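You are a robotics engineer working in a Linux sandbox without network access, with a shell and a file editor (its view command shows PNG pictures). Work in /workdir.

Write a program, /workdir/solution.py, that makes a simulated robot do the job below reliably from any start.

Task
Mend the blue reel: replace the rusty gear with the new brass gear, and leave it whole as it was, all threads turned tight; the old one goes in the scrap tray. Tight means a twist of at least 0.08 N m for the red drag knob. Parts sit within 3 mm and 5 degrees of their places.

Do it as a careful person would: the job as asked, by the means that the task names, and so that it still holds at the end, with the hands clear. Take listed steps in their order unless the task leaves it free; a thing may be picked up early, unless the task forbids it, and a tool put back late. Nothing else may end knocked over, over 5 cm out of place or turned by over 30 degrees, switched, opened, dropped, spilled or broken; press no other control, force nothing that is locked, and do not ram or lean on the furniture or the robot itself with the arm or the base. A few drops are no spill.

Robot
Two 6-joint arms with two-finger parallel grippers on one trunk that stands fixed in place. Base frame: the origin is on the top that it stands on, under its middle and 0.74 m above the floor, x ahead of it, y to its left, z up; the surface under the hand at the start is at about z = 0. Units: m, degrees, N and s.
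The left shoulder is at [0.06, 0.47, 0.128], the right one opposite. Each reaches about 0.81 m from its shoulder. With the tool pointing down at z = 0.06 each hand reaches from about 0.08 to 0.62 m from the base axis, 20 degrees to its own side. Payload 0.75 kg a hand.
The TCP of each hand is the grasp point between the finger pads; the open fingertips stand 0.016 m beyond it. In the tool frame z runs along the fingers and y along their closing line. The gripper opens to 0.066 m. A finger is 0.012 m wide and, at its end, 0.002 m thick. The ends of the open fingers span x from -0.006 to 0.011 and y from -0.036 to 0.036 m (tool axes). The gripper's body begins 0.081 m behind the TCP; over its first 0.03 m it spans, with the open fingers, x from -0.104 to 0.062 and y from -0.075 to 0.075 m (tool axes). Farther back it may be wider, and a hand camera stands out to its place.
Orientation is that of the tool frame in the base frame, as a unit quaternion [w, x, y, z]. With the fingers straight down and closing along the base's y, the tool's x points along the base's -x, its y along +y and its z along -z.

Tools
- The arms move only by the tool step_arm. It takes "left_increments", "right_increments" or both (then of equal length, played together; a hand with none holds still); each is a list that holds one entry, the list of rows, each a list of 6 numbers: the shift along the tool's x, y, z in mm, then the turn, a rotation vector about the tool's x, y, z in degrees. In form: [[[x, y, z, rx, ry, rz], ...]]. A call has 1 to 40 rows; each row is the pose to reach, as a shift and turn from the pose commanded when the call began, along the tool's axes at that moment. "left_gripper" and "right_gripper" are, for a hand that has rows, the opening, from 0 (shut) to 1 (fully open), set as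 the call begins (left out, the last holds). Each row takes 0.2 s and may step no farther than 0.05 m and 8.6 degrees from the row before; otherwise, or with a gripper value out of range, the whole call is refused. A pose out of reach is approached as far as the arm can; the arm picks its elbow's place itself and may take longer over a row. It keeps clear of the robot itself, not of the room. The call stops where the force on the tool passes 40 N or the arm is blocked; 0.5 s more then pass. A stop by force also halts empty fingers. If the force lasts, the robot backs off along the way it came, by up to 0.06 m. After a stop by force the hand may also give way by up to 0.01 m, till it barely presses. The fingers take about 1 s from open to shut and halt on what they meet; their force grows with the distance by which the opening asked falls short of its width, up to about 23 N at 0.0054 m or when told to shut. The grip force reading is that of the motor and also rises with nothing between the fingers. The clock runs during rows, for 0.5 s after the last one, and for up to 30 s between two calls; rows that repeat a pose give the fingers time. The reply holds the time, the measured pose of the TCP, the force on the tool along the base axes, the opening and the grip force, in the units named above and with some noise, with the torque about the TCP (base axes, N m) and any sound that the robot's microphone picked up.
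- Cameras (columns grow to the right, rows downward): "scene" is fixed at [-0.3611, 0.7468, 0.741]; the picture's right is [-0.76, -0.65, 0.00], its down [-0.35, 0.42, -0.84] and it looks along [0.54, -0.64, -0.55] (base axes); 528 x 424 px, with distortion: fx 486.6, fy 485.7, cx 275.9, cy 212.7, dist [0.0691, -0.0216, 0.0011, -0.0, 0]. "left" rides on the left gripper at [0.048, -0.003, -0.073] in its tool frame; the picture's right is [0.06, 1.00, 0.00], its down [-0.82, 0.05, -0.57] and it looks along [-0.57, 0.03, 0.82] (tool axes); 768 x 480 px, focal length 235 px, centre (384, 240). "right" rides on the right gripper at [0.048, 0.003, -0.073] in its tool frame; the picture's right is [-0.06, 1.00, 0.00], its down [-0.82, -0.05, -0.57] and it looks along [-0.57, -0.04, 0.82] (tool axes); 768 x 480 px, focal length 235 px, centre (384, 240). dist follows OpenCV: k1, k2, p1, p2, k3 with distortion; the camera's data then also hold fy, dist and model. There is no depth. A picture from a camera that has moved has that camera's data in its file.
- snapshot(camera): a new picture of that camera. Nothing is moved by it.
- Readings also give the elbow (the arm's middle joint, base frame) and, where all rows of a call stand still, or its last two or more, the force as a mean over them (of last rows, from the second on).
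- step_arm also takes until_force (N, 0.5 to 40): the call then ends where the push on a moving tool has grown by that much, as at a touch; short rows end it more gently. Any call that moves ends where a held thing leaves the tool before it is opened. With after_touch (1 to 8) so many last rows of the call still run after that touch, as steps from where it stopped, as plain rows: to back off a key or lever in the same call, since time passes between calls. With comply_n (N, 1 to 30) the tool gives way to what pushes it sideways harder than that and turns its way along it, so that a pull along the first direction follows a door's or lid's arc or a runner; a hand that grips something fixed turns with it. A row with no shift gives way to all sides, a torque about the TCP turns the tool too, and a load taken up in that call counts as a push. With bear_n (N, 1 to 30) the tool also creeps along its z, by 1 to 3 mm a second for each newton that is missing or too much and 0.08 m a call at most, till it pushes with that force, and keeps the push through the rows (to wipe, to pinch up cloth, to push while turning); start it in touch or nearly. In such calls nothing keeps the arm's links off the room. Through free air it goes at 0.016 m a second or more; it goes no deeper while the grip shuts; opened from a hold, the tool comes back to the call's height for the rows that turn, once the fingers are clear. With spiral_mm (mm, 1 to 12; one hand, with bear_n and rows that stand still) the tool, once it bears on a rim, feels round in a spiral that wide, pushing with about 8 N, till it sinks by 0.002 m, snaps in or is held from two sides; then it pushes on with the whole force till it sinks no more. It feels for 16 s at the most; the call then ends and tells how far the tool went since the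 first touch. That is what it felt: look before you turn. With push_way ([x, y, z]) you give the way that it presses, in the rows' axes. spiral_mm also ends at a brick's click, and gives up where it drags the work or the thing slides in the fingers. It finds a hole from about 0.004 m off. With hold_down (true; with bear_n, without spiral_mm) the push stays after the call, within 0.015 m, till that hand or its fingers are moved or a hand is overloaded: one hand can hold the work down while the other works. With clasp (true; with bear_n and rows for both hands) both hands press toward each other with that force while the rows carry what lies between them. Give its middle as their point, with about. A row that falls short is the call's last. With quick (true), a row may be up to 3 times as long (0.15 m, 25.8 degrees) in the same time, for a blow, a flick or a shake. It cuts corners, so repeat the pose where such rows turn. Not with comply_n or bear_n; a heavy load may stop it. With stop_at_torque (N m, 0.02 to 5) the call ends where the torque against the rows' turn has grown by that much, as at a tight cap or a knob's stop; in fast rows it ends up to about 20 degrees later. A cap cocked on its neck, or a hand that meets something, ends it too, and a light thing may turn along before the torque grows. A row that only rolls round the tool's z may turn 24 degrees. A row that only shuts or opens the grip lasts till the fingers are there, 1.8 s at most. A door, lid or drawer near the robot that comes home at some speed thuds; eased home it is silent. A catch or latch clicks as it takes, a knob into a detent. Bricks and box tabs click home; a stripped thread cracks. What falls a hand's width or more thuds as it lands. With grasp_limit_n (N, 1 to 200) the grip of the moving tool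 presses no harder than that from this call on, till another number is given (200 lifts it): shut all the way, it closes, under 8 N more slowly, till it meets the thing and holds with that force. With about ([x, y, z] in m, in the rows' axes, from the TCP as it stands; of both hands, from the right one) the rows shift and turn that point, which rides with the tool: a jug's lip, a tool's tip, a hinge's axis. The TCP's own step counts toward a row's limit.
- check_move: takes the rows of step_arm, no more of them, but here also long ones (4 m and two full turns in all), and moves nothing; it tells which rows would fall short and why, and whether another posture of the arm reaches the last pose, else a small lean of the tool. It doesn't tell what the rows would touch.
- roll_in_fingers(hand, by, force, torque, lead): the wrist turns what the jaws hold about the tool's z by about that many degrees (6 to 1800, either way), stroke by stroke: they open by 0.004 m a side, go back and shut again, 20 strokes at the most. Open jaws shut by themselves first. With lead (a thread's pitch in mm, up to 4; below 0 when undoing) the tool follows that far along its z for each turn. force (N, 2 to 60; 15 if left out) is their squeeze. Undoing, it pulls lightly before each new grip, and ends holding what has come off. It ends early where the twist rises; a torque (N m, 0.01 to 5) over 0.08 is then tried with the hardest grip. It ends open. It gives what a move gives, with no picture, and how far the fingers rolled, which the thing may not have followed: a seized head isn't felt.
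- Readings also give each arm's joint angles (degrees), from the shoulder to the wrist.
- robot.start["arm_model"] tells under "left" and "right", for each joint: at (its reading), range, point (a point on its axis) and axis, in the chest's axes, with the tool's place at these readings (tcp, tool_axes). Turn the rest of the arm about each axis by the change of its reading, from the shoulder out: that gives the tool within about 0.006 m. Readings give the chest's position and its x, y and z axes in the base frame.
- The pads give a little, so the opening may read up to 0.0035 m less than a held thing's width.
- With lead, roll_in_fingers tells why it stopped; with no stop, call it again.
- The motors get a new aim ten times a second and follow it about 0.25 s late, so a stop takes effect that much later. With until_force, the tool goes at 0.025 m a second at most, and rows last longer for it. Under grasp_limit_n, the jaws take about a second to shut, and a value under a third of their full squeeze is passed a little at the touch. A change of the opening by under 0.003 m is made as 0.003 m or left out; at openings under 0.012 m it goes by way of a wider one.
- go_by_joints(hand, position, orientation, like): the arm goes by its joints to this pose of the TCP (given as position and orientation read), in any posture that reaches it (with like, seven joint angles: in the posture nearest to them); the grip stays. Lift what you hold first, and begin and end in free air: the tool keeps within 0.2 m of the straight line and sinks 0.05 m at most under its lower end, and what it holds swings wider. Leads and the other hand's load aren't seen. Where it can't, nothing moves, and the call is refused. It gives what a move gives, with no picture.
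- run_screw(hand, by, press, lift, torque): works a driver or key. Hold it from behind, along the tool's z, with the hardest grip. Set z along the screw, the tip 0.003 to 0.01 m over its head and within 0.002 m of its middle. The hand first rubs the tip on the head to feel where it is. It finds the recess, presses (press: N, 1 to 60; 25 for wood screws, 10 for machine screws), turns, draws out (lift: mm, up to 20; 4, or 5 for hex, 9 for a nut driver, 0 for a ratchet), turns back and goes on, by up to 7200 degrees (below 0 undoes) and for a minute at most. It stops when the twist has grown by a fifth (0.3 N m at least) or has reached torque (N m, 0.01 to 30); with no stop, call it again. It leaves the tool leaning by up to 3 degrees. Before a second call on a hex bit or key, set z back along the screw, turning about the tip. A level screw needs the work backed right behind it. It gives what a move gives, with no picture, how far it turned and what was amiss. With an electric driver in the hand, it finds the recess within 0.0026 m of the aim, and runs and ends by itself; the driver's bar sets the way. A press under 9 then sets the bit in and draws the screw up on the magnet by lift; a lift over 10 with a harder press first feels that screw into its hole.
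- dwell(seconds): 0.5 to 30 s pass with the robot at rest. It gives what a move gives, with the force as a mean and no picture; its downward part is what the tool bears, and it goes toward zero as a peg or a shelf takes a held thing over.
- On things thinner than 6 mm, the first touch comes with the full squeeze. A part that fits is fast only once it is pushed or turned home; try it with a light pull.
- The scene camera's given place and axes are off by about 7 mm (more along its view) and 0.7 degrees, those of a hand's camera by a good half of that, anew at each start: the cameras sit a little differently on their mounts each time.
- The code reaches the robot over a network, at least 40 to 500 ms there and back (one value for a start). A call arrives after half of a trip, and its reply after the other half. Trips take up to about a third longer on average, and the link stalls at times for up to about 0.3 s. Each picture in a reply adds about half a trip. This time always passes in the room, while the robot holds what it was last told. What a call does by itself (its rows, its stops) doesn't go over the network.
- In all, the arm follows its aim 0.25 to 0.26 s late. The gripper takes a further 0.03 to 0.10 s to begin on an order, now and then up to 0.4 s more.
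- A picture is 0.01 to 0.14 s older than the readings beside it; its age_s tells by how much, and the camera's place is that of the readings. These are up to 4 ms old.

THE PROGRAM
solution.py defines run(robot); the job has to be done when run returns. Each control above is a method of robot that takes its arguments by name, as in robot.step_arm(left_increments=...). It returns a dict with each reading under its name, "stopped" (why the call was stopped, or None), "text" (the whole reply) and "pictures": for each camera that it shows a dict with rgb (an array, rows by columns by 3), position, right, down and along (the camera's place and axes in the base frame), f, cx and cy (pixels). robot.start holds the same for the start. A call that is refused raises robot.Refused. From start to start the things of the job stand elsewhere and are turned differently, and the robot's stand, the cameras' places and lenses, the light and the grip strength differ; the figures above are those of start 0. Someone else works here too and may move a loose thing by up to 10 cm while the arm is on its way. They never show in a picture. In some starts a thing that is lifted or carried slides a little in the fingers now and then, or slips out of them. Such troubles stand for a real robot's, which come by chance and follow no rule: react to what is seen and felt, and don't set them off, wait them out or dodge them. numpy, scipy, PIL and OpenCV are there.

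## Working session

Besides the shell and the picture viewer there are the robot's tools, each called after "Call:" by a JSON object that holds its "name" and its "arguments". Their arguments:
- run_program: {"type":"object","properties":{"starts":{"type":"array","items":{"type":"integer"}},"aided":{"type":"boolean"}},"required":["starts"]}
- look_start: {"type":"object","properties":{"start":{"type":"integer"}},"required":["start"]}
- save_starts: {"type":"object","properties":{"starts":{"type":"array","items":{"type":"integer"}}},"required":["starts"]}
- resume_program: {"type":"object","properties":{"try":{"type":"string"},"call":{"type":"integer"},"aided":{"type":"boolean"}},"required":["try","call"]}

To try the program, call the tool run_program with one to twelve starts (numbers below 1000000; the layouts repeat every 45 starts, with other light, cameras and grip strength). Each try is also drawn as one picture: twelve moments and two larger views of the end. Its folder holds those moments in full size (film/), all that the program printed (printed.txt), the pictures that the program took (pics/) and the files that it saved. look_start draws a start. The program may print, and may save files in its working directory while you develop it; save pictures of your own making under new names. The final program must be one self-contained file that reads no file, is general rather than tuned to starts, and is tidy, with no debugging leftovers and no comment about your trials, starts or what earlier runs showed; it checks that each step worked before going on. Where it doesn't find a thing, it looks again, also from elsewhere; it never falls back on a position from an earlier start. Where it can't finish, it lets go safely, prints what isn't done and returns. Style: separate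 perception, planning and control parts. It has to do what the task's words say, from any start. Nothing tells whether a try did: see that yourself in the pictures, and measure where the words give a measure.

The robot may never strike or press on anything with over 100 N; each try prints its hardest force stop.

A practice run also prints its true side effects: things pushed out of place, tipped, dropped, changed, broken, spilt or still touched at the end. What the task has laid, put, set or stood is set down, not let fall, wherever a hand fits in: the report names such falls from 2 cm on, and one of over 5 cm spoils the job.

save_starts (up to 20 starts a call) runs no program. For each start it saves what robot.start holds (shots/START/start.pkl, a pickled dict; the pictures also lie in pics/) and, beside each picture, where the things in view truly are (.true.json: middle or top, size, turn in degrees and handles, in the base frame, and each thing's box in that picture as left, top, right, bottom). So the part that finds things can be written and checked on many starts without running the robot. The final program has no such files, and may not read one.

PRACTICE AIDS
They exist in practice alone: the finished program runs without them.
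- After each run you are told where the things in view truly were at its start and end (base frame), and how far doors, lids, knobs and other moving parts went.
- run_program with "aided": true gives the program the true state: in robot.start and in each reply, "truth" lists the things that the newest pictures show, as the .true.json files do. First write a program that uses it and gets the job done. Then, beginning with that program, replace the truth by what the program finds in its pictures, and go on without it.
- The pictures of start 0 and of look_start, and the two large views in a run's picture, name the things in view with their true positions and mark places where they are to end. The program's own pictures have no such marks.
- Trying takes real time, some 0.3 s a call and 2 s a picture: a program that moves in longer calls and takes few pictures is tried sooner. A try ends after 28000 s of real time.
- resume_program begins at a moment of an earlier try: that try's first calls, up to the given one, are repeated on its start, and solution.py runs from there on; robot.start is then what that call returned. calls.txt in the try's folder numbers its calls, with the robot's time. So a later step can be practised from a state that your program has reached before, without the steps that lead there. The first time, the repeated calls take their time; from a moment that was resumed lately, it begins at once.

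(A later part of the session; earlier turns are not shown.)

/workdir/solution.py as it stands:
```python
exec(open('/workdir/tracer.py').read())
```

```bash
cd /workdir; cat src/f_worker.py
```

```text
# =============================================================================
# Control: what one hand can do with the parts
# =============================================================================

# Viewpoints over each half of the bench: x, y, z, lean, spin and sway.
SURVEY = {'right': [(0.30, -0.51, 0.28, -5, 0, 0), (0.21, -0.36, 0.29, -20, 0, 0), (0.13, -0.30, 0.28, -10, 55, 10),
                    (0.22, -0.22, 0.29, 22, 0, 0), (0.28, -0.28, 0.30, 0, -75, -10), (0.27, -0.15, 0.31, 10, -70, 8),
                    (0.12, -0.18, 0.27, -5, 60, -8)],
          'left': [(0.24, 0.37, 0.27, -20, 0, 0), (0.11, 0.28, 0.26, -25, 0, 8), (0.14, 0.17, 0.26, 10, -55, 10),
                   (0.29, 0.25, 0.27, 0, 65, -10), (0.30, 0.14, 0.30, 15, 55, 0), (0.28, 0.06, 0.30, 25, -30, -8),
                   (0.22, 0.10, 0.28, 15, -70, 0)]}
# Viewpoints round the knob: back toward the shoulder, up, lean and spin.
ROUND_KNOB = {'right': [(0.0, 0.075, 0, 75), (0.03, 0.06, 20, 0), (0.0, 0.075, -8, -75), (0.0, 0.05, 0, 0)],
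              'left': [(0.03, 0.075, 25, 60), (0.03, 0.075, 25, -60), (0.01, 0.075, 30, -20), (0.02, 0.055, 22, 0)]}
REST = {'right': (0.22, -0.36, 0.29), 'left': (0.24, 0.36, 0.28)}
BENCH_MIDDLE = np.array([0.18, 0.0, 0.0])
KNOB_HEIGHT = 0.16          # of the knob's foot over the bench, on the whole reel
STROKE = 165                # how far the wrist rolls to either side
STROKE_LEAD = 0.9 * MM      # how far the knob travels in one stroke
THREAD = 6 * MM             # how far it rises till it is free
TIGHT_TWIST = 0.17          # N m as read: the 0.08 asked for, the wrist's friction and a margin
FIRM_TWIST = 0.25           # N m as read, from which no more readings are needed
DIP_PATTERN = [(0, 0), (1.8, 0), (-1.8, 0), (0, 1.8), (0, -1.8), (2, 2), (-2, -2), (2, -2), (-2, 2), (3.6, 0), (-3.6, 0)]


@dataclass
class Place:
    """Where a part lies."""
    pose: np.ndarray
    side: str               # the hand that knows it
    heading: float = None   # that of the hand, if it has stood the part there
    close: bool = False     # whether the pose comes from close views


class Worker:
    """One hand with what it has seen. Each hand measures for itself, as the arms' errors differ."""

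    def __init__(self, robot, side, places):
        self.hand = Hand(robot, side)
        self.places = places    # the parts that lie about, shared by both hands
        self.hints = {}         # where the parts would lie, should they go missing
        self.bench = self.points = self.room = self.cradle = self.tray = None
        self.tip = None         # the shaft's tip
        self.reel = None        # the reel as last seen, till the hand touches or leaves it
        self.lean = 0           # how far the fingers must lean to work at the reel
        self.load = None        # the part in the fingers
        self.held = None        # its pose in the tool frame
        self.held_lean = 0      # the lean of the fingers at which it stands
        self.held_well = True   # whether it stood when it was taken, and has not turned since
        self.failed = []        # the poses at which taking or setting down has failed since it last worked

    # ---- looking

    def travel(self, pose, height=None):
        """Go to a pose in free air, with the load or else with open fingers."""
        load = apply(self.held, circle(self.load.radius)) if self.load else np.zeros((0, 3))
        height = height or (choose_height(self.hand, self.room, pose, load)[0] if self.room else Hand.TRAVEL_HEIGHT)
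        self.reel = None
        self.hand.travel(pose, height, gap=None if self.load else Hand.FULL_GAP)

    def look_from(self, pose, height=None):
        self.travel(pose, height)
        return self.hand.look()

    def look_round(self, shift=(0, 0, 0)):
        hand = self.hand
        return [self.look_from(hand.over(np.add(viewpoint[:3], shift), *viewpoint[3:])) for viewpoint in SURVEY[hand.side]]

    def survey(self, other=None):
        """Calibrate the arm, map the bench and find the reel; the other hand's points help with the map."""
        hand, views = self.hand, []
        for shift in ((0, 0, 0), (-0.02, 0.02, 0.02), (0.01, -0.02, 0.03)):
            views += self.look_round(shift)
            points = calibrate(hand.model, views)
            knob, score = search_outlines(KNOB.outlines, views, BENCH_MIDDLE + KNOB_HEIGHT * UP, 0.25, 3)
            if len(points) >= 20 and score > KNOB.good_fit:
                break
        else:
            raise Trouble(f'the {hand.side} camera does not find the reel')
        back = -turn('z', hand.bearing(knob))[:, 0]
        near = [self.look_from(hand.over(knob + way * back + up * UP, lean, spin), 0.2)
                for way, up, lean, spin in ROUND_KNOB[hand.side]]
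        self.points = calibrate(hand.model, views + near)
        knob, score = fit_outlines(KNOB.outlines, near, upright(knob), 0.012, 0.004)
        if score < KNOB.good_fit:
            raise Trouble(f'the {hand.side} camera does not make out the drag knob')
        self.tip = knob[:3, 3] + KNOB.seat * UP
        self.lean = next(lean for lean in (0, 22, 28, 34)
                         if lean == 34 or hand.can_reach(hand.over(self.tip + 0.07 * UP, lean - 2)))
        borrowed = np.zeros((0, 3)) if other is None else other.points[other.points[:, 2] > 0.015] + self.tip - other.tip
        self.bench = Bench(views + near, np.r_[self.points, borrowed])
        self.cradle, self.room = self.bench.find_cradle(self.tip), Room(self.bench)
        self.free_room()

    def view_reel(self, height):
        """Three views of the shaft from between the open fingers, which stand this high over its tip."""
        hand = self.hand
        pose = raised(hand.over(self.tip, self.lean) @ upright([0, 0, -0.015]), height) @ pose_of([0, 0, 0, 0, 0, -45])
        at_reel = span(hand.position, self.tip) < 0.02
        views = [self.look_from(pose, pose[2, 3] if at_reel else None)]
        for angle in (90, -45):
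            hand.roll_by(angle)
            views.append(hand.look())
        return views

    def see_reel(self):
        """The reel as it is now. It lies loose in its cradle, so it is measured anew after each touch."""
        for height, radius in ((0.02, 0.008), (0.03, 0.025), (0.02, 0.008), (0.08, 0.11), (0.02, 0.012)):
            if self.reel is None:
                reel = read_reel(self.view_reel(height), self.tip, radius)
                if reel:
                    self.tip, self.reel = reel.tip, reel if height < 0.025 else None
        if self.reel is None:
            raise Trouble(f'the {self.hand.side} camera does not make out the reel')
        return self.reel

    def see_tray(self):
        """Find the tray anew, as it stands loose; returns the views of it."""
        hand, bench = self.hand, self.bench
        half = np.array(REST[hand.side])
        tray = self.tray or bench.find_tray(bench.views, half, 0.32, self.tip)[0]
        for _ in range(3):
            views = [self.look_from(hand.over(np.r_[tray.middle[:2], 0.22], 0, spin)) for spin in (-80, 80)]
            found, score = bench.find_tray(views, tray.middle, 0.13, self.tip)
            if score > Tray.GOOD_FIT and span(found.middle, tray.middle) < 0.04:
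                self.tray = found
                return views
            tray = found if score > Tray.GOOD_FIT else bench.find_tray(self.look_round(), half, 0.32, self.tip)[0]
        raise Trouble('the scrap tray is not to be seen')

    def known_things(self):
        """Upright cylinders (middle, radius, extent) round the parts that lie about."""
        return [(part.middle(place.pose), part.radius + part.height / 4 * (tilt_of(place.pose) > FALLEN),
                 part.extent(place.pose)) for part, place in self.places.items()]

    def free_room(self, freed=None):
        """The room over the bench as it is now, with a cylinder left out if need be."""
        self.cradle.tip, self.cradle.spool_on = self.tip, SPOOL not in self.places
        self.room.update(self.cradle, self.tray, self.known_things(), freed)
        return self.room

    def spot(self, part, views):
        """The foot of the part if the views show it standing on the bench, or None."""
        centre = np.r_[(BENCH_MIDDLE + REST[self.hand.side])[:2] / 2, self.bench.level]
        foot, score = search_outlines(part.outlines, views, centre, 0.35, 2)
        return foot if score > part.good_fit else None

    def orbit(self, point):
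        """Close views of what lies under a point, from several sides; none if there is no room for that."""
        poses = choose_orbit(self.hand, self.free_room(), point)
        views = [self.look_from(pose) for pose in poses if len(poses) > 2]
        if views:
            self.room.carve(views)
        return views

    def likely_places(self, part):
        """Where a missing part may be: where it lay last, where something has come, where something looks like it."""
        if part in self.hints:
            yield self.hints.pop(part)
        count = len(SURVEY[self.hand.side]) + len(ROUND_KNOB[self.hand.side])
        views = [self.look_from(view.tool) for view in self.bench.views[-count:]]
        yield from self.bench.new_things(views, self.known_things() + [(self.tip - 0.027 * UP, SPOOL.radius, 0.037)])
        if SPOOL in self.places:
            yield self.tip - 0.058 * UP     # on the rotor
        foot = self.spot(part, views)
        if foot is not None:
            yield part.middle(upright(foot))

    def search(self, part):
        """Look for a part and note its place; returns whether it was found where this hand can take it."""
        for middle in self.likely_places(part):
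            floor = self.cradle.floor_under(middle, self.bench.level)
            afloat = middle[2] - floor > part.radius + 0.014
            if afloat or any(span(middle, other) < radius for other, radius, _ in self.known_things()):
                continue
            views = self.orbit(part.resting(middle, floor) + part.radius * UP)
            pose, score = fit_any_pose(part, views, part.resting(middle, floor)) if views else (None, 0)
            if score > part.fair_fit and self.cradle.distance(part.middle(pose)) > 0:
                pose = pose if tilt_of(pose) > FALLEN else part.lying(part.middle(pose), np.eye(3))
                if self.plan_grasp(part, pose):
                    self.places[part] = Place(pose, self.hand.side, close=True)
                    return True
        return False

    def examine(self, part, place, grasp):
        """The pose of a standing part, measured from close above a grasp."""
        poses = choose_viewpoints(self.hand, self.room, grasp)
        views = [self.look_from(poses[0])]
        for pose in poses[1:]:
            self.hand.move(pose)
            views.append(self.hand.look())
        pose, score = fit_outlines(part.outlines, views, upright(place.pose[:3, 3]), 0.012, 0.003 * (place.heading is None))
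        if part is BRASS_GEAR:
            leaning, score = fit_outlines(part.outlines, views, pose, 0.003, 0.002, 8)
            pose = leaning if tilt_of(leaning) > 6 else pose
        if score < part.good_fit:
            raise Trouble(f'the {part.name} is not where it was')
        return pose

    def see_held(self):
        """Measure where the load sits between the fingers; returns the camera's place in the tool frame."""
        view = self.hand.look()
        pose, score = fit_outlines(self.load.outlines, [view], self.hand.pose @ self.held, 0.007)
        if score < 0.7 * self.load.good_fit:
            raise Trouble(f'the {self.load.name} does not sit in the fingers as it should')
        self.held = inv(self.hand.pose) @ pose
        return apply(inv(self.hand.pose), view.position)

    # ---- taking

    def holds(self, part):
        return abs(self.hand.gap - (2 * part.radius - 1.3 * MM)) < 2.5 * MM

    def check_grip(self, part):
        if not self.holds(part):
            raise Trouble(f'the fingers do not hold the {part.name}')

    def plan_grasp(self, part, pose, heading=None):
        """The heading and lean at which to take a part, or None."""
        room = self.free_room((part.middle(pose), part.radius, part.extent(pose)))
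        return choose_grasp(self.hand, room, part, pose, self.lean, self.failed) if heading is None else (heading, self.lean)

    def grip(self, part, pose, heading, lean, tolerance):
        """Come down round a part with the opened fingers and shut them, which squares it to their closing line."""
        hand, pitch = self.hand, pitch_of(pose, heading)
        hand.reach(grasp_pose(part, pose, heading, lean), tolerance)
        hand.set_gap(0, relax=True)
        self.check_grip(part)
        self.failed.clear()
        self.load, self.held_lean, self.held_well = part, lean + pitch, tilt_of(pose) < FALLEN
        self.held = inv(hand.pose) @ part.lying(part.middle(pose), turn('z', heading) @ turn('y', pitch))

    def pick_up(self, part):
        """Pick a part up from its place; returns whether it is held so that it can go onto the shaft."""
        hand, place = self.hand, self.places.pop(part)
        pose = place.pose if place.close else upright(place.pose[:3, 3])
        self.hints[part] = part.middle(pose)
        grasp = self.plan_grasp(part, pose, place.heading)
        if grasp is None:
            raise Trouble(f'the {hand.side} hand cannot get at the {part.name}')
        if place.close:
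            self.travel(drawn_back(grasp_pose(part, pose, *grasp), HOVER))
        else:
            pose = self.examine(part, place, grasp_pose(part, pose, *grasp))
            hand.move(drawn_back(grasp_pose(part, pose, *grasp), HOVER))
        self.failed.append(grasp_pose(part, pose, *grasp))
        hand.set_gap(choose_opening(self.room, part, self.failed[-1]) if place.close else part.opening)
        if not hand.feel_way(drawn_back(self.failed[-1], 0.02)):
            raise Trouble(f'something is in the way to the {part.name}')
        self.grip(part, pose, *grasp, 2.2 * MM)
        hand.move(drawn_back(hand.pose, HOVER))
        self.check_grip(part)
        return grasp[1] == self.lean and tilt_of(pose) == 0

    def take_from_shaft(self, part):
        """Draw the uppermost part off the shaft."""
        hand, reel = self.hand, self.see_reel()
        foot = (reel.tip if part is SPOOL else reel.axis) + (reel.lift - part.seat) * UP
        self.reel = None
        hand.set_gap(part.opening)
        self.grip(part, upright(foot), hand.bearing(self.tip), self.lean, 1.6 * MM)
        hand.move(raised(hand.pose, self.tip[2] + 0.018 - foot[2]), pace=0.007)
        self.check_grip(part)

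    # ---- putting

    def holding(self, point, target, rotation):
        """The tool pose with this rotation that brings a point of the held part to the target."""
        return make_pose(rotation, target - rotation @ apply(self.held, point))

    def let_go(self, spare):
        """Open the fingers by so much."""
        self.hand.relax()
        self.hand.set_gap(self.hand.gap + spare)
        self.load = None

    def set_down(self, foot, heading, lean):
        """Lower the load until it is borne, and let go; returns the point on which it rests."""
        hand, part = self.hand, self.load
        turned = pointing_down(np.zeros(3), heading, -lean)
        middle = foot + part.extent(turned @ self.held) * UP
        down = over_bench(self.holding(part.height / 2 * UP, middle, turned[:3, :3]), foot[2] - 0.002)
        self.travel(raised(down, HOVER))
        self.failed.append(down)
        if hand.feel_way(raised(down, 0.012)):
            hand.move(down, pace=0.005)
        # If it is borne too soon at a second place as well, it hangs lower in the fingers than was thought.
        if hand.position[2] > down[2, 3] + 0.012 and len(self.failed) < 2:
            raise Trouble(f'something lies where the {part.name} should go')
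        self.failed.clear()
        self.hints[part] = part.middle(hand.pose @ self.held)
        self.let_go(0.012)
        hand.move(raised(hand.pose, 0.025), pace=0.01)
        return np.r_[self.hints[part][:2], foot[2]]

    def put_aside(self):
        """Set the load on the bench: standing if the hand can lean so far, else turned as far as it can."""
        part, room = self.load, self.free_room()
        for leans in righting_leans(part, self.held_lean, self.lean):
            if spot := choose_place(self.hand, room, part, set(leans), self.failed):
                foot = self.set_down(*spot, leans[0])
                if self.held_well and abs(self.held_lean - leans[0]) < FALLEN:
                    self.places[part] = Place(upright(foot), self.hand.side, spot[1] if leans[1] == self.lean else None)
                return
        raise Trouble(f'there is no free place for the {part.name}')

    def put_in_tray(self):
        """Stand the load in the middle of the tray, and look whether it lies there."""
        part, tray = self.load, self.tray
        grasp = choose_grasp(self.hand, self.free_room(), part, upright(tray.middle), self.held_lean)
        if grasp is None:
            raise Trouble('the scrap tray is out of reach')
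        foot = self.set_down(tray.middle, *grasp)
        view = self.look_from(raised(grasp_pose(part, upright(foot), *grasp), HOVER), HOVER)
        pose, score = fit_outlines(part.outlines, [view], upright(foot), 0.02)
        self.see_tray()
        if score < part.good_fit or self.tray.beyond(pose[:3, 3]) > -part.radius:
            raise Trouble(f'the {part.name} is not to be seen in the tray')
        self.places[part] = Place(pose, self.hand.side)

    def thread_on(self):
        """Find the shaft's tip with the load's bore and slip the bore over it."""
        hand, part = self.hand, self.load
        mouth = part.mouth * UP
        rotation = hand.over(self.tip, self.lean)[:3, :3]
        outward, sideways = turn('z', hand.bearing(self.tip))[:, :2].T
        self.travel(self.holding(np.zeros(3), self.tip + 0.018 * UP, rotation))
        self.check_grip(part)
        camera = self.see_held()

        # Set down beside the bore first: that tells how high the part is held.
        carried, beside = apply(self.held, mouth), self.tip + 0.0045 * sideways
        hand.move(self.holding(mouth, beside + 0.008 * UP, rotation), pace=0.01)
        excess = hand.dip(carried, beside - 0.006 * UP) - self.tip[2] + 0.4 * MM
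        if excess < -0.004:
            raise Trouble(f'the {part.name} does not meet the shaft')
        sight = hand.pose[:3, :3] @ (apply(self.held, part.height / 2 * UP) - camera)
        self.held = inv(hand.pose) @ upright(-sight * excess / sight[2]) @ hand.pose @ self.held
        carried = apply(self.held, mouth)

        for along, across in DIP_PATTERN:
            target = self.tip + (along * outward + across * sideways) * MM
            hand.move(raised(hand.pose, 0.011), self.holding(mouth, target + 0.007 * UP, rotation), pace=0.008)
            hand.line_up(carried, target)
            if hand.dip(carried, target - 0.007 * UP) < self.tip[2] - 0.0027:
                return
        raise Trouble(f'the {part.name} does not go onto the shaft')

    def slide_home(self, part):
        """Slide the held part down the shaft to its seat."""
        hand, seat = self.hand, self.tip[2] - part.seat
        for push in (0.002, 0.005, 0.009):
            hand.move(raised(hand.pose, seat - push - apply(hand.pose, self.held[:3, 3])[2]), pace=0.006)
            if apply(hand.pose, self.held[:3, 3])[2] < seat + 0.002:
                return
        raise Trouble(f'the {part.name} sticks on the shaft')

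    def leave_reel(self):
        """Let go of what is on the shaft and rise clear of it."""
        self.let_go(0.014)
        self.hand.move(raised(self.hand.pose, max(self.tip[2] + 0.035 - self.hand.position[2], 0.005)), pace=0.014)

    def put_on_shaft(self):
        part = self.load
        self.thread_on()
        if part is not KNOB:
            self.slide_home(part)
        self.leave_reel()

    # ---- the drag knob

    def take_knob(self, lift, angle):
        """Grip the knob, which stands so far over its seat, with the wrist on its axis and rolled to an angle."""
        hand = self.hand
        hand.set_gap(2 * KNOB.radius + 0.012)
        hand.roll_to(angle)
        grasp = pointing_down(self.tip + (0.7 * lift - KNOB.seat + KNOB.hold + PAD[2]) * UP, heading_of(hand.pose))
        miss = difference(hand.pose, grasp)[:3] * MM
        amiss = np.linalg.norm(miss[:2]) > 1.9 * MM or abs(miss[2]) > 1.4 * MM + 0.25 * lift
        if amiss:
            hand.move(raised(grasp, 0.012), pace=0.008)
            hand.reach(grasp, 1.4 * MM)
        hand.set_gap(0, relax=amiss)
        self.reel = None
        self.check_grip(KNOB)

    def unscrew_knob(self):
        """Turn the knob past the end of its thread."""
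        lift = max(self.see_reel().lift, 0)
        for stroke in range(int(np.ceil((THREAD - lift) / STROKE_LEAD)) + 1):
            self.take_knob(min(lift + stroke * STROKE_LEAD, THREAD), STROKE)
            self.hand.roll_to(-STROKE)
        self.leave_reel()

    def run_knob_down(self):
        """Screw the knob on, slowly toward the end, until its twist rises."""
        lift = self.see_reel().lift
        for _ in range(int(lift / STROKE_LEAD) + 3):
            self.take_knob(max(lift, 0), -STROKE)
            if self.hand.roll_to(STROKE, step=23.5 if lift > 2.5 * MM else 6, stop_at_torque=0.12):
                break
            lift -= STROKE_LEAD
        self.leave_reel()

    def tighten_knob(self):
        """Turn the knob by small steps until it is tight; returns whether it became so."""
        self.take_knob(max(self.see_reel().lift, 0), -30)
        twists, tight = [0.0], False
        while not tight and len(twists) < 45:
            self.hand.roll_by(1.3)
            twists.append(self.hand.twist)
            tight = np.mean(twists[-2:]) > FIRM_TWIST or min(twists[-5:]) > TIGHT_TWIST
        self.hand.set_gap(2 * KNOB.radius + 0.004)
        self.leave_reel()
        return tight

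    # ---- after a step

    def clear_tip(self, part):
        """Take a part away that has been left cocked on the shaft's tip."""
        middle = self.tip + (part.height / 2 - part.mouth) * UP
        views = self.orbit(middle + part.radius * UP)
        if not views or (part is not KNOB and fit_outlines(
                part.outlines, views, upright(self.tip - part.seat * UP), 0.004)[1] > part.good_fit):
            return
        pose, score = fit_any_pose(part, views, middle)
        if score > part.fair_fit and (tilt_of(pose) > 10 or span(apply(pose, part.mouth * UP), self.tip) > 0.004):
            self.places[part] = Place(pose, self.hand.side, close=True)
            self.pick_up(part)
            self.put_aside()

    def recover(self):
        """Get back to empty fingers in free air: a load is set aside, a part on the shaft is left there."""
        hand, part = self.hand, self.load
        self.reel = None
        hand.settle()
        if part is None:
            self.let_go(0.014 * hand.shut)
            return hand.rise(back=0.04 * (hand.position[2] < 0.1))
        mouth = apply(hand.pose @ self.held, part.mouth * UP)
        at_reel = span(mouth, self.tip) < 0.03 and mouth[2] > self.tip[2] - 0.08
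        if at_reel and hand.gap < 0.008:
            if hand.gap > 0.003:        # the fingers have shut on the shaft and may have lifted the reel
                hand.move(raised(hand.pose, -0.01), pace=0.004)
            self.let_go(0.03)
            hand.rise()
            self.clear_tip(part)
        elif hand.gap < 0.003:
            self.load, self.hints[part] = None, np.r_[mouth[:2], self.bench.level]
            hand.rise(back=0.04 * (hand.position[2] < 0.1))
        elif at_reel and mouth[2] < self.tip[2] - 0.004:
            self.leave_reel()
        else:
            self.held_well &= self.holds(part)
            hand.rise()
            self.put_aside()

    def rest(self):
        self.travel(self.hand.over(REST[self.hand.side], -10))
```

```bash
cd /workdir; cat src/g_job.py; cat tmp/mem.py; cat tmp/names.py
```

```text
# =============================================================================
# The job
# =============================================================================

OLD_PARTS = (RUSTY_GEAR, BEARING, SPOOL, KNOB)
NEW_PARTS = (BRASS_GEAR, BEARING, SPOOL, KNOB)


class Repair:
    """The stages of the job. Each looks how things stand, so it can be begun again after a trouble."""

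    ATTEMPTS, REPEATS = 12, 3

    def __init__(self, robot):
        self.places = {}
        self.right, self.left = Worker(robot, 'right', self.places), Worker(robot, 'left', self.places)
        self.busy = self.left

    def use(self, worker):
        """Go on with this hand; the other one is parked first."""
        if worker is not self.busy:
            self.busy.rest()
            self.busy = worker
        return worker

    def locate(self, part):
        """The hand that knows or finds where the part lies."""
        for worker in sorted((self.right, self.left), key=lambda one: (part not in one.hints, one is not self.busy)):
            if part not in self.places:
                self.use(worker).search(part)
        if part not in self.places:
            raise Trouble(f'the {part.name} is not to be seen')
        return self.right if self.places[part].side == 'right' else self.left

    def fetch(self, part):
        """The hand that has picked the part up so that it can go onto the shaft; it is taken anew as need be."""
        for _ in range(6):
            worker = self.use(self.locate(part))
            worker.see_reel()
            if worker.pick_up(part):
                return worker
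            worker.put_aside()
        raise Trouble(f'the {part.name} cannot be stood up')

    def survey(self):
        if self.right.bench is None:
            self.use(self.right).survey()
        if self.right.tray is None:
            self.use(self.right).see_tray()
        self.use(self.left).survey(self.right)
        foot = self.left.spot(BRASS_GEAR, self.left.bench.views)
        if foot is not None:
            self.places[BRASS_GEAR] = Place(upright(foot), 'left')

    def unscrew_knob(self):
        right = self.use(self.right)
        if right.see_reel().count == WHOLE:
            right.unscrew_knob()
            if right.see_reel().lift < THREAD - 1.5 * MM:
                raise Trouble('the drag knob has not come loose')

    def strip_reel(self):
        while True:
            count = self.use(self.right).see_reel().count
            for part in OLD_PARTS[max(count, 1):]:
                self.locate(part)
            if count <= 1:
                return
            self.use(self.right).take_from_shaft(OLD_PARTS[count - 1])
            self.right.put_aside()

    def scrap_rusty_gear(self):
        if self.use(self.right).see_reel().count == 0 and self.locate(RUSTY_GEAR) is self.left:
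            self.fetch(RUSTY_GEAR).put_on_shaft()       # the left hand cannot reach the tray
        right = self.use(self.right)
        right.see_tray()
        if RUSTY_GEAR in self.places:
            self.fetch(RUSTY_GEAR)
        else:
            right.take_from_shaft(RUSTY_GEAR)
        right.put_in_tray()

    def build_reel(self):
        while (count := self.use(self.right).see_reel().count) < WHOLE:
            self.fetch(NEW_PARTS[count]).put_on_shaft()

    def screw_knob_tight(self):
        self.build_reel()
        right = self.right
        right.run_knob_down()
        if right.see_reel().lift > 2 * MM:
            raise Trouble('the drag knob has not gone all the way down')
        if not right.tighten_knob():
            raise Trouble('the drag knob is not tight yet')
        if right.see_reel().count < WHOLE:
            raise Trouble('the drag knob is not on the reel')

    def persist(self, stage):
        """Do a stage, beginning it again after each trouble unless that keeps coming back; returns whether it got done."""
        troubles = []
        while len(troubles) < self.ATTEMPTS and max(map(troubles.count, troubles), default=0) < self.REPEATS:
            try:
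                if troubles:
                    self.busy.recover()
                stage()
                return True
            except (Trouble, ValueError, cv2.error) as trouble:
                print(f'Trouble: {trouble}.')
                troubles.append(str(trouble))
        return False

    def withdraw(self):
        """Leave the work with empty hands clear of everything."""
        if self.busy.load or self.busy.reel is None:
            self.busy.recover()
        self.busy.rest()


def run(robot):
    repair = Repair(robot)
    stages = [('find the reel', repair.survey),
              ('unscrew the drag knob', repair.unscrew_knob),
              ('take the reel apart', repair.strip_reel),
              ('put the rusty gear in the scrap tray', repair.scrap_rusty_gear),
              ('put the reel together with the brass gear', repair.build_reel),
              ('turn the drag knob tight', repair.screw_knob_tight)]
    while stages and repair.persist(stages[0][1]):
        stages.pop(0)
    repair.persist(repair.withdraw)
    print('Not done: ' + '; '.join(name for name, _ in stages) + '.' if stages else 'The reel is mended.')
import resource,tracemalloc,time
exec(open('/workdir/tmp/off.py').read())
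def hwm():
def step(n):
    c,p=tracemalloc.get_traced_memory(); print(f'{n:12} traced now {c>>20:4} peak {p>>20:4}  rss {rss():4} hwm {hwm():4} t {time.process_time():.1f}'); tracemalloc.reset_peak()
step('imports')
Hand.can_go_to=Hand.can_reach
run='/workdir/runs/028_start78'
job=load_state(run,346,Stub())['job']; step('load')
for w in (job.right,job.left):
    V=w.bench.views
    pts=calibrate(w.hand.model,V); step('calibrate')
    search_outlines(KNOB.outlines,V[:7],np.array([.18,0,.16]),.25,3); step('search')
    w.bench=Bench(V,pts); step('bench')
    w.bench.find_cradle(w.tip); w.room=Room(w.bench); step('room'); w.free_room(); step('update')
w=job.right; V=w.bench.views
w.bench.find_tray(V,np.array(REST['right']),0.32,w.tip); step('tray')
choose_place(w.hand,w.room,BRASS_GEAR,{48,-36}); step('place')
choose_grasp(w.hand,w.room,BRASS_GEAR,upright([.3,-.4,0]),0); step('grasp')
choose_orbit(w.hand,w.room,np.array([.3,-.4,0.02])); step('orbit')
N=[load_view(run,i) for i in range(81,92)]
w.bench.new_things(N,[]); step('new')
N=[load_view(run,i) for i in range(92,96)]
w.room.carve(N); step('carve')
fit_any_pose(BRASS_GEAR,N,np.array([.3336,.0467,.0148])); step('any')
read_reel(N[:3],w.tip,0.11); step('reel')
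import ast,builtins,sys,glob
src=''.join(open(f).read() for f in sorted(glob.glob('/workdir/src/[a-y]_*.py'))); t=ast.parse(src)
defs={n.id for n in ast.walk(t) if isinstance(n,ast.Name) and isinstance(n.ctx,ast.Store)}|{n.name for n in ast.walk(t) if isinstance(n,(ast.FunctionDef,ast.ClassDef,ast.ExceptHandler))}|{n.arg for n in ast.walk(t) if isinstance(n,ast.arg)}|{(a.asname or a.name) for n in ast.walk(t) if isinstance(n,(ast.Import,ast.ImportFrom)) for a in n.names}
used={n.id for n in ast.walk(t) if isinstance(n,ast.Name) and isinstance(n.ctx,ast.Load)}
attrs={n.attr for n in ast.walk(t) if isinstance(n,ast.Attribute) and isinstance(n.ctx,ast.Load)}
own={n.attr for n in ast.walk(t) if isinstance(n,ast.Attribute) and isinstance(n.ctx,ast.Store)}
print('undefined',used-defs-set(dir(builtins))); print('unused',(defs|own)-used-attrs)
print('attrs?',{n.attr for n in ast.walk(t) if isinstance(n,ast.Attribute) and isinstance(n.ctx,ast.Load) and (isinstance(n.value,ast.Name) and n.value.id in('self','hand','bench','worker','right','part','reel','place') or isinstance(n.value,ast.Attribute) and n.value.attr in('hand','bench','busy','left','right','load'))}-defs-own)
print('long',[i+1 for i,l in enumerate(src.splitlines()) if len(l)>125], len(src.splitlines()))
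```

```bash
cd /workdir; mv sabotage.py old/sabotage_032.py; tmp/build; python3 tmp/names.py; cp solution.py old/solution_033.py; cp -r src old/src_033; grep -n "open(\|pickle\|truth" solution.py; (nohup bash -c 'while true; do echo "$(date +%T) $(free -m | awk "/Mem/{print \$3}") $(ps -eo rss,comm --sort=-rss | head -4 | tail -3 | awk "{printf \"%d \", \$1/1024}")"; sleep 20; done' > tmp/memlog.txt 2>&1 &)
```

```text
2002 solution.py
undefined set()
unused {None, '__init__', 'run', '_'}
attrs? set()
long [] 2000
```

Call:
{"name": "run_program", "arguments": {"starts": [114,115,116,117,118,119,120,121,122,123]}}

```text
start 114: the program ran to its end; ended at 984 s after 494 calls; force stops 0; side effects: none; picture: runs/033_start114/film.png
truly, at the start (base frame, m): brass gear middle [0.072, 0.203, 0.01], turned 121.0 degrees; gold spool middle [0.155, -0.05, 0.133], turned -90.0 degrees; red drag knob middle [0.155, -0.05, 0.169], turned -90.0 degrees; leaflet middle [0.417, -0.227, 0.133], turned -83.0 degrees; scrap tray middle [0.126, -0.266, 0.011], turned -95.0 degrees; blue reel middle [0.169, -0.029, 0.091], turned -90.0 degrees; reel cradle middle [0.155, -0.05, 0.02], turned -90.0 degrees; service mat middle [0.119, 0.22, 0.002], turned -93.0 degrees
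truly, at the end (base frame, m): brass gear middle [0.155, -0.05, 0.116], turned 62.0 degrees; spool bearing middle [0.155, -0.05, 0.125], turned -162.0 degrees; gold spool middle [0.155, -0.05, 0.133], turned 164.0 degrees; red drag knob middle [0.155, -0.05, 0.169], turned 19.0 degrees; rusty gear middle [0.125, -0.265, 0.01], turned -165.0 degrees; surf scrap top [0.126, -0.266, 0.004], turned -95.0 degrees; leaflet middle [0.417, -0.227, 0.133], turned -83.0 degrees; scrap tray middle [0.126, -0.266, 0.011], turned -95.0 degrees; service mat middle [0.119, 0.22, 0.002], turned -93.0 degrees; blue reel middle [0.169, -0.03, 0.091], turned -91.0 degrees; reel cradle middle [0.155, -0.05, 0.02], turned -90.0 degrees
Trouble: the drag knob is not where it was.
The reel is mended.

start 115: the program ran to its end; ended at 1267 s after 575 calls; force stops 0; side effects: none; picture: runs/033_start115/film.png
truly, at the start (base frame, m): brass gear middle [0.342, 0.043, 0.006], turned 173.0 degrees; gold spool middle [0.155, -0.05, 0.133], turned -90.0 degrees; red drag knob middle [0.155, -0.05, 0.169], turned -90.0 degrees; surf scrap top [0.095, -0.251, 0.004], turned -52.0 degrees; leaflet middle [0.436, -0.223, 0.133], turned -98.0 degrees; blue reel middle [0.169, -0.029, 0.091], turned -90.0 degrees; scrap tray middle [0.095, -0.251, 0.011], turned -52.0 degrees; reel cradle middle [0.155, -0.05, 0.02], turned -90.0 degrees
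truly, at the end (base frame, m): brass gear middle [0.155, -0.05, 0.116], turned 149.0 degrees; spool bearing middle [0.155, -0.05, 0.125], turned -91.0 degrees; gold spool middle [0.155, -0.05, 0.133], turned -140.0 degrees; red drag knob middle [0.155, -0.05, 0.169], turned 19.0 degrees; rusty gear middle [0.094, -0.252, 0.01], turned -107.0 degrees; surf scrap top [0.095, -0.251, 0.004], turned -52.0 degrees; scrap tray middle [0.095, -0.251, 0.011], turned -52.0 degrees; leaflet middle [0.436, -0.223, 0.133], turned -98.0 degrees; service mat middle [0.104, 0.214, 0.002], turned -92.0 degrees; blue reel middle [0.169, -0.03, 0.091], turned -91.0 degrees; reel cradle middle [0.155, -0.05, 0.02], turned -90.0 degrees
Trouble: the right arm was stopped: stopped in row 4 (right hand): the held thing left the tool; the commanded pose is now the measured one.
Trouble: the right arm was stopped: stopped in row 5 (right hand): the held thing left the tool; the commanded pose is now the measured one.
The reel is mended.

start 116: the program ran to its end; ended at 1120 s after 558 calls; force stops 0; side effects: surf worn was dropped, not set down; picture: runs/033_start116/film.png
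truly, at the start (base frame, m): brass gear middle [0.195, 0.203, 0.01], turned -117.0 degrees; gold spool middle [0.155, -0.05, 0.133], turned -90.0 degrees; red drag knob middle [0.155, -0.05, 0.169], turned -90.0 degrees; surf scrap top [0.111, -0.249, 0.004], turned -73.0 degrees; leaflet middle [0.428, -0.21, 0.133], turned -89.0 degrees; blue reel middle [0.169, -0.029, 0.091], turned -90.0 degrees; reel cradle middle [0.155, -0.05, 0.02], turned -90.0 degrees; scrap tray middle [0.111, -0.249, 0.011], turned -73.0 degrees
truly, at the end (base frame, m): brass gear middle [0.155, -0.05, 0.116], turned -136.0 degrees; spool bearing middle [0.155, -0.05, 0.125], turned -91.0 degrees; gold spool middle [0.155, -0.05, 0.133], turned -91.0 degrees; red drag knob middle [0.155, -0.05, 0.169], turned 4.0 degrees; rusty gear middle [0.111, -0.247, 0.01], turned -129.0 degrees; surf scrap top [0.111, -0.249, 0.004], turned -73.0 degrees; leaflet middle [0.428, -0.21, 0.133], turned -89.0 degrees; scrap tray middle [0.111, -0.249, 0.011], turned -73.0 degrees; service mat middle [0.123, 0.21, 0.002], turned -114.0 degrees; blue reel middle [0.169, -0.029, 0.091], turned -91.0 degrees; reel cradle middle [0.155, -0.05, 0.02], turned -90.0 degrees
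Trouble: the right arm was stopped: stopped in row 15 (right hand): the held thing left the tool; the commanded pose is now the measured one.
The reel is mended.

start 117: the program ran to its end; ended at 2115 s after 869 calls; force stops 0; side effects: none; picture: runs/033_start117/film.png
truly, at the start (base frame, m): brass gear middle [0.323, 0.074, 0.006], turned -112.0 degrees; gold spool middle [0.155, -0.05, 0.133], turned -90.0 degrees; red drag knob middle [0.155, -0.05, 0.169], turned -90.0 degrees; surf scrap top [0.134, -0.276, 0.004], turned -63.0 degrees; leaflet middle [0.418, -0.201, 0.133], turned -74.0 degrees; blue reel middle [0.169, -0.029, 0.091], turned -90.0 degrees; scrap tray middle [0.134, -0.276, 0.011], turned -63.0 degrees; reel cradle middle [0.155, -0.05, 0.02], turned -90.0 degrees; service mat middle [0.136, 0.219, 0.002], turned -86.0 degrees
truly, at the end (base frame, m): brass gear middle [0.155, -0.049, 0.116], turned -115.0 degrees; gold spool middle [0.266, -0.356, 0.026], turned -137.0 degrees; red drag knob middle [0.242, -0.211, 0.01], turned 51.0 degrees; rusty gear middle [0.133, -0.276, 0.01], turned -107.0 degrees; surf scrap top [0.134, -0.276, 0.004], turned -63.0 degrees; scrap tray middle [0.134, -0.276, 0.011], turned -63.0 degrees; leaflet middle [0.418, -0.201, 0.133], turned -74.0 degrees; service mat middle [0.136, 0.219, 0.002], turned -86.0 degrees; blue reel middle [0.168, -0.029, 0.091], turned -90.0 degrees; reel cradle middle [0.155, -0.05, 0.02], turned -90.0 degrees
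Trouble: the bearing is not to be seen.
Trouble: the bearing is not to be seen.
Trouble: the bearing is not to be seen.
Not done: put the reel together with the brass gear; turn the drag knob tight.

start 118: the program ran to its end; ended at 802 s after 443 calls; force stops 0; side effects: none; picture: runs/033_start118/film.png
truly, at the start (base frame, m): brass gear middle [0.264, 0.264, 0.006], turned 131.0 degrees; gold spool middle [0.155, -0.05, 0.133], turned -90.0 degrees; red drag knob middle [0.155, -0.05, 0.169], turned -90.0 degrees; surf scrap top [0.126, -0.263, 0.004], turned -84.0 degrees; leaflet middle [0.468, -0.183, 0.133], turned -74.0 degrees; blue reel middle [0.169, -0.029, 0.091], turned -90.0 degrees; reel cradle middle [0.155, -0.05, 0.02], turned -90.0 degrees; scrap tray middle [0.126, -0.263, 0.011], turned -84.0 degrees; service mat middle [0.1, 0.215, 0.002], turned -65.0 degrees
truly, at the end (base frame, m): brass gear middle [0.155, -0.05, 0.116], turned 95.0 degrees; spool bearing middle [0.155, -0.05, 0.125], turned -91.0 degrees; gold spool middle [0.155, -0.05, 0.133], turned -91.0 degrees; red drag knob middle [0.155, -0.05, 0.169], turned 22.0 degrees; rusty gear middle [0.126, -0.262, 0.01], turned -165.0 degrees; surf scrap top [0.126, -0.263, 0.004], turned -84.0 degrees; scrap tray middle [0.126, -0.263, 0.011], turned -84.0 degrees; service mat middle [0.1, 0.215, 0.002], turned -65.0 degrees; leaflet middle [0.468, -0.183, 0.133], turned -74.0 degrees; blue reel middle [0.169, -0.03, 0.091], turned -91.0 degrees; reel cradle middle [0.155, -0.05, 0.02], turned -90.0 degrees
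The reel is mended.

start 119: the program ran to its end; ended at 804 s after 430 calls; force stops 0; side effects: none; picture: runs/033_start119/film.png
truly, at the start (base frame, m): brass gear middle [0.235, 0.164, 0.006], turned 72.0 degrees; gold spool middle [0.155, -0.05, 0.133], turned -90.0 degrees; red drag knob middle [0.155, -0.05, 0.169], turned -90.0 degrees; surf scrap top [0.139, -0.246, 0.004], turned -90.0 degrees; leaflet middle [0.396, -0.216, 0.133], turned -88.0 degrees; blue reel middle [0.169, -0.029, 0.091], turned -90.0 degrees; reel cradle middle [0.155, -0.05, 0.02], turned -90.0 degrees; scrap tray middle [0.139, -0.246, 0.011], turned -90.0 degrees; service mat middle [0.09, 0.203, 0.002], turned -96.0 degrees
truly, at the end (base frame, m): brass gear middle [0.155, -0.05, 0.116], turned 51.0 degrees; gold spool middle [0.155, -0.05, 0.133], turned -92.0 degrees; red drag knob middle [0.155, -0.05, 0.169], turned -37.0 degrees; rusty gear middle [0.139, -0.245, 0.01], turned -147.0 degrees; surf scrap top [0.139, -0.246, 0.004], turned -90.0 degrees; leaflet middle [0.396, -0.216, 0.133], turned -88.0 degrees; scrap tray middle [0.139, -0.246, 0.011], turned -90.0 degrees; service mat middle [0.09, 0.203, 0.002], turned -96.0 degrees; blue reel middle [0.169, -0.03, 0.091], turned -91.0 degrees; reel cradle middle [0.155, -0.05, 0.02], turned -90.0 degrees
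The reel is mended.

start 120: the program ran to its end; ended at 2527 s after 754 calls; force stops 0; side effects: none; picture: runs/033_start120/film.png
truly, at the start (base frame, m): brass gear middle [0.175, 0.307, 0.01], turned -103.0 degrees; gold spool middle [0.155, -0.05, 0.133], turned -90.0 degrees; red drag knob middle [0.155, -0.05, 0.169], turned -90.0 degrees; surf scrap top [0.128, -0.23, 0.004], turned -101.0 degrees; leaflet middle [0.408, -0.206, 0.133], turned -88.0 degrees; blue reel middle [0.169, -0.029, 0.091], turned -90.0 degrees; reel cradle middle [0.155, -0.05, 0.02], turned -90.0 degrees; scrap tray middle [0.128, -0.23, 0.011], turned -101.0 degrees; service mat middle [0.1, 0.223, 0.002], turned -88.0 degrees
truly, at the end (base frame, m): brass gear middle [0.175, 0.307, 0.01], turned -103.0 degrees; spool bearing middle [0.173, -0.134, 0.008], turned -41.0 degrees; gold spool middle [0.238, -0.375, 0.026], turned -92.0 degrees; red drag knob middle [0.239, -0.279, 0.01], turned 36.0 degrees; rusty gear middle [0.154, -0.05, 0.116], turned -89.0 degrees; surf scrap top [0.128, -0.23, 0.004], turned -101.0 degrees; leaflet middle [0.408, -0.206, 0.133], turned -88.0 degrees; scrap tray middle [0.128, -0.23, 0.011], turned -101.0 degrees; service mat middle [0.1, 0.223, 0.002], turned -88.0 degrees; blue reel middle [0.168, -0.029, 0.091], turned -89.0 degrees; reel cradle middle [0.155, -0.05, 0.02], turned -90.0 degrees
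Trouble: the right arm was stopped: stopped in row 3 (right hand): the held thing left the tool; the commanded pose is now the measured one.
Trouble: the bearing is not to be seen.
Trouble: the bearing is not to be seen.
Trouble: the bearing is not to be seen.
Not done: take the reel apart; put the rusty gear in the scrap tray; put the reel together with the brass gear; turn the drag knob tight.

start 121: the program ran to its end; ended at 952 s after 458 calls; force stops 0; side effects: none; picture: runs/033_start121/film.png
truly, at the start (base frame, m): brass gear middle [0.223, 0.228, 0.01], turned 31.0 degrees; gold spool middle [0.155, 0.0, 0.133], turned -90.0 degrees; red drag knob middle [0.155, 0.0, 0.169], turned -90.0 degrees; surf scrap top [0.085, -0.231, 0.004], turned -67.0 degrees; blue reel middle [0.168, 0.021, 0.091], turned -90.0 degrees; leaflet middle [0.469, -0.122, 0.133], turned -84.0 degrees; reel cradle middle [0.155, 0.0, 0.02], turned -90.0 degrees; scrap tray middle [0.085, -0.231, 0.011], turned -67.0 degrees; service mat middle [0.14, 0.261, 0.002], turned -68.0 degrees
truly, at the end (base frame, m): brass gear middle [0.155, 0.0, 0.116], turned 6.0 degrees; spool bearing middle [0.155, 0.0, 0.125], turned -91.0 degrees; gold spool middle [0.156, 0.0, 0.133], turned -90.0 degrees; red drag knob middle [0.155, 0.0, 0.169], turned 22.0 degrees; rusty gear middle [0.083, -0.234, 0.01], turned -124.0 degrees; surf scrap top [0.085, -0.231, 0.004], turned -67.0 degrees; service mat middle [0.14, 0.261, 0.002], turned -68.0 degrees; scrap tray middle [0.085, -0.231, 0.011], turned -67.0 degrees; leaflet middle [0.469, -0.122, 0.133], turned -84.0 degrees; blue reel middle [0.169, 0.02, 0.091], turned -91.0 degrees
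Trouble: something is in the way of the right hand.
Trouble: something is in the way of the right hand.
The reel is mended.

start 122: the program ran to its end; ended at 817 s after 429 calls; force stops 0; side effects: none; picture: runs/033_start122/film.png
truly, at the start (base frame, m): brass gear middle [0.256, 0.113, 0.006], turned 46.0 degrees; gold spool middle [0.155, -0.05, 0.133], turned -90.0 degrees; red drag knob middle [0.155, -0.05, 0.169], turned -90.0 degrees; surf scrap top [0.112, -0.284, 0.004], turned -119.0 degrees; leaflet middle [0.403, -0.231, 0.133], turned -96.0 degrees; scrap tray middle [0.112, -0.284, 0.011], turned -119.0 degrees; white bulk line middle [0.68, -0.505, 0.038], turned -85.0 degrees
truly, at the end (base frame, m): brass gear middle [0.155, -0.05, 0.116], turned 27.0 degrees; gold spool middle [0.155, -0.05, 0.133], turned -92.0 degrees; red drag knob middle [0.155, -0.05, 0.169], turned -41.0 degrees; rusty gear middle [0.115, -0.287, 0.01], turned -95.0 degrees; surf scrap top [0.112, -0.284, 0.004], turned -119.0 degrees; leaflet middle [0.403, -0.231, 0.133], turned -96.0 degrees; scrap tray middle [0.112, -0.284, 0.011], turned -119.0 degrees; service mat middle [0.116, 0.201, 0.002], turned -76.0 degrees; blue reel middle [0.169, -0.03, 0.091], turned -91.0 degrees; reel cradle middle [0.155, -0.05, 0.02], turned -90.0 degrees
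The reel is mended.

start 123: the program ran to its end; ended at 1113 s after 532 calls; force stops 0; side effects: none; picture: runs/033_start123/film.png
truly, at the start (base frame, m): brass gear middle [0.364, 0.056, 0.006], turned 18.0 degrees; gold spool middle [0.155, -0.05, 0.133], turned -90.0 degrees; red drag knob middle [0.155, -0.05, 0.169], turned -90.0 degrees; surf scrap top [0.163, -0.266, 0.004], turned -107.0 degrees; leaflet middle [0.438, -0.219, 0.133], turned -85.0 degrees; scrap tray middle [0.163, -0.266, 0.011], turned -107.0 degrees; blue reel middle [0.169, -0.029, 0.091], turned -90.0 degrees; reel cradle middle [0.155, -0.05, 0.02], turned -90.0 degrees
truly, at the end (base frame, m): brass gear middle [0.155, -0.05, 0.116], turned -9.0 degrees; spool bearing middle [0.156, -0.05, 0.125], turned -88.0 degrees; gold spool middle [0.155, -0.05, 0.133], turned -91.0 degrees; red drag knob middle [0.155, -0.05, 0.169], turned 48.0 degrees; rusty gear middle [0.161, -0.264, 0.01], turned -155.0 degrees; surf scrap top [0.163, -0.266, 0.004], turned -107.0 degrees; scrap tray middle [0.163, -0.266, 0.011], turned -107.0 degrees; leaflet middle [0.438, -0.219, 0.133], turned -85.0 degrees; service mat middle [0.086, 0.185, 0.002], turned -81.0 degrees; blue reel middle [0.169, -0.03, 0.091], turned -91.0 degrees; reel cradle middle [0.155, -0.05, 0.02], turned -90.0 degrees
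Trouble: the fingers do not hold the brass gear.
The reel is mended.
```

View /workdir/runs/033_start117/film.png

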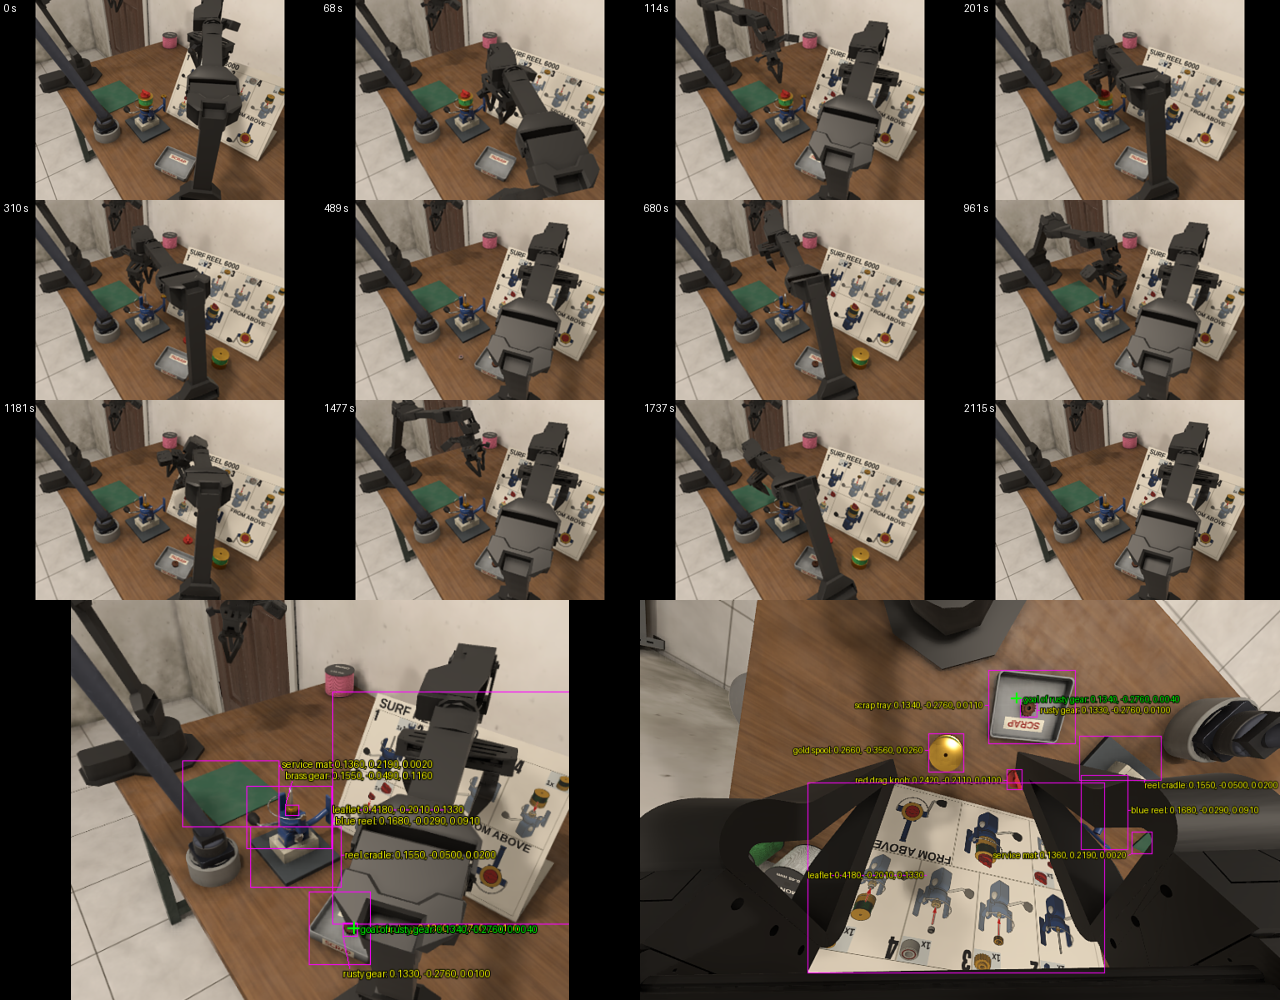

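```bash
cd /workdir; cat runs/033_start117/printed.txt; sed -n 1,5p runs/033_start117/calls.txt; awk 'NR>=170 && NR<=420' runs/033_start117/calls.txt | cut -c1-110 | paste - - | column -t -s$'\t' | cut -c1-200 | head -130
```

```text
Trouble: the bearing is not to be seen.
Trouble: the bearing is not to be seen.
Trouble: the bearing is not to be seen.
Not done: put the reel together with the brass gear; turn the drag knob tight.
1 0.8 s go_by_joints
2 2.9 s step_arm
3 3.8 s go_by_joints
4 6.9 s step_arm
5 7.0 s snapshotbash: column: command not found
```

Call:
{"name": "save_starts", "arguments": {"starts": [116,117,120,121]}}

```text
shots/116: start.pkl, pics/000_scene.true.json, pics/000_right.true.json, pics/000_left.true.json
shots/117: start.pkl, pics/000_scene.true.json, pics/000_right.true.json, pics/000_left.true.json
shots/120: start.pkl, pics/000_scene.true.json, pics/000_right.true.json, pics/000_left.true.json
shots/121: start.pkl, pics/000_scene.true.json, pics/000_right.true.json, pics/000_left.true.json
```

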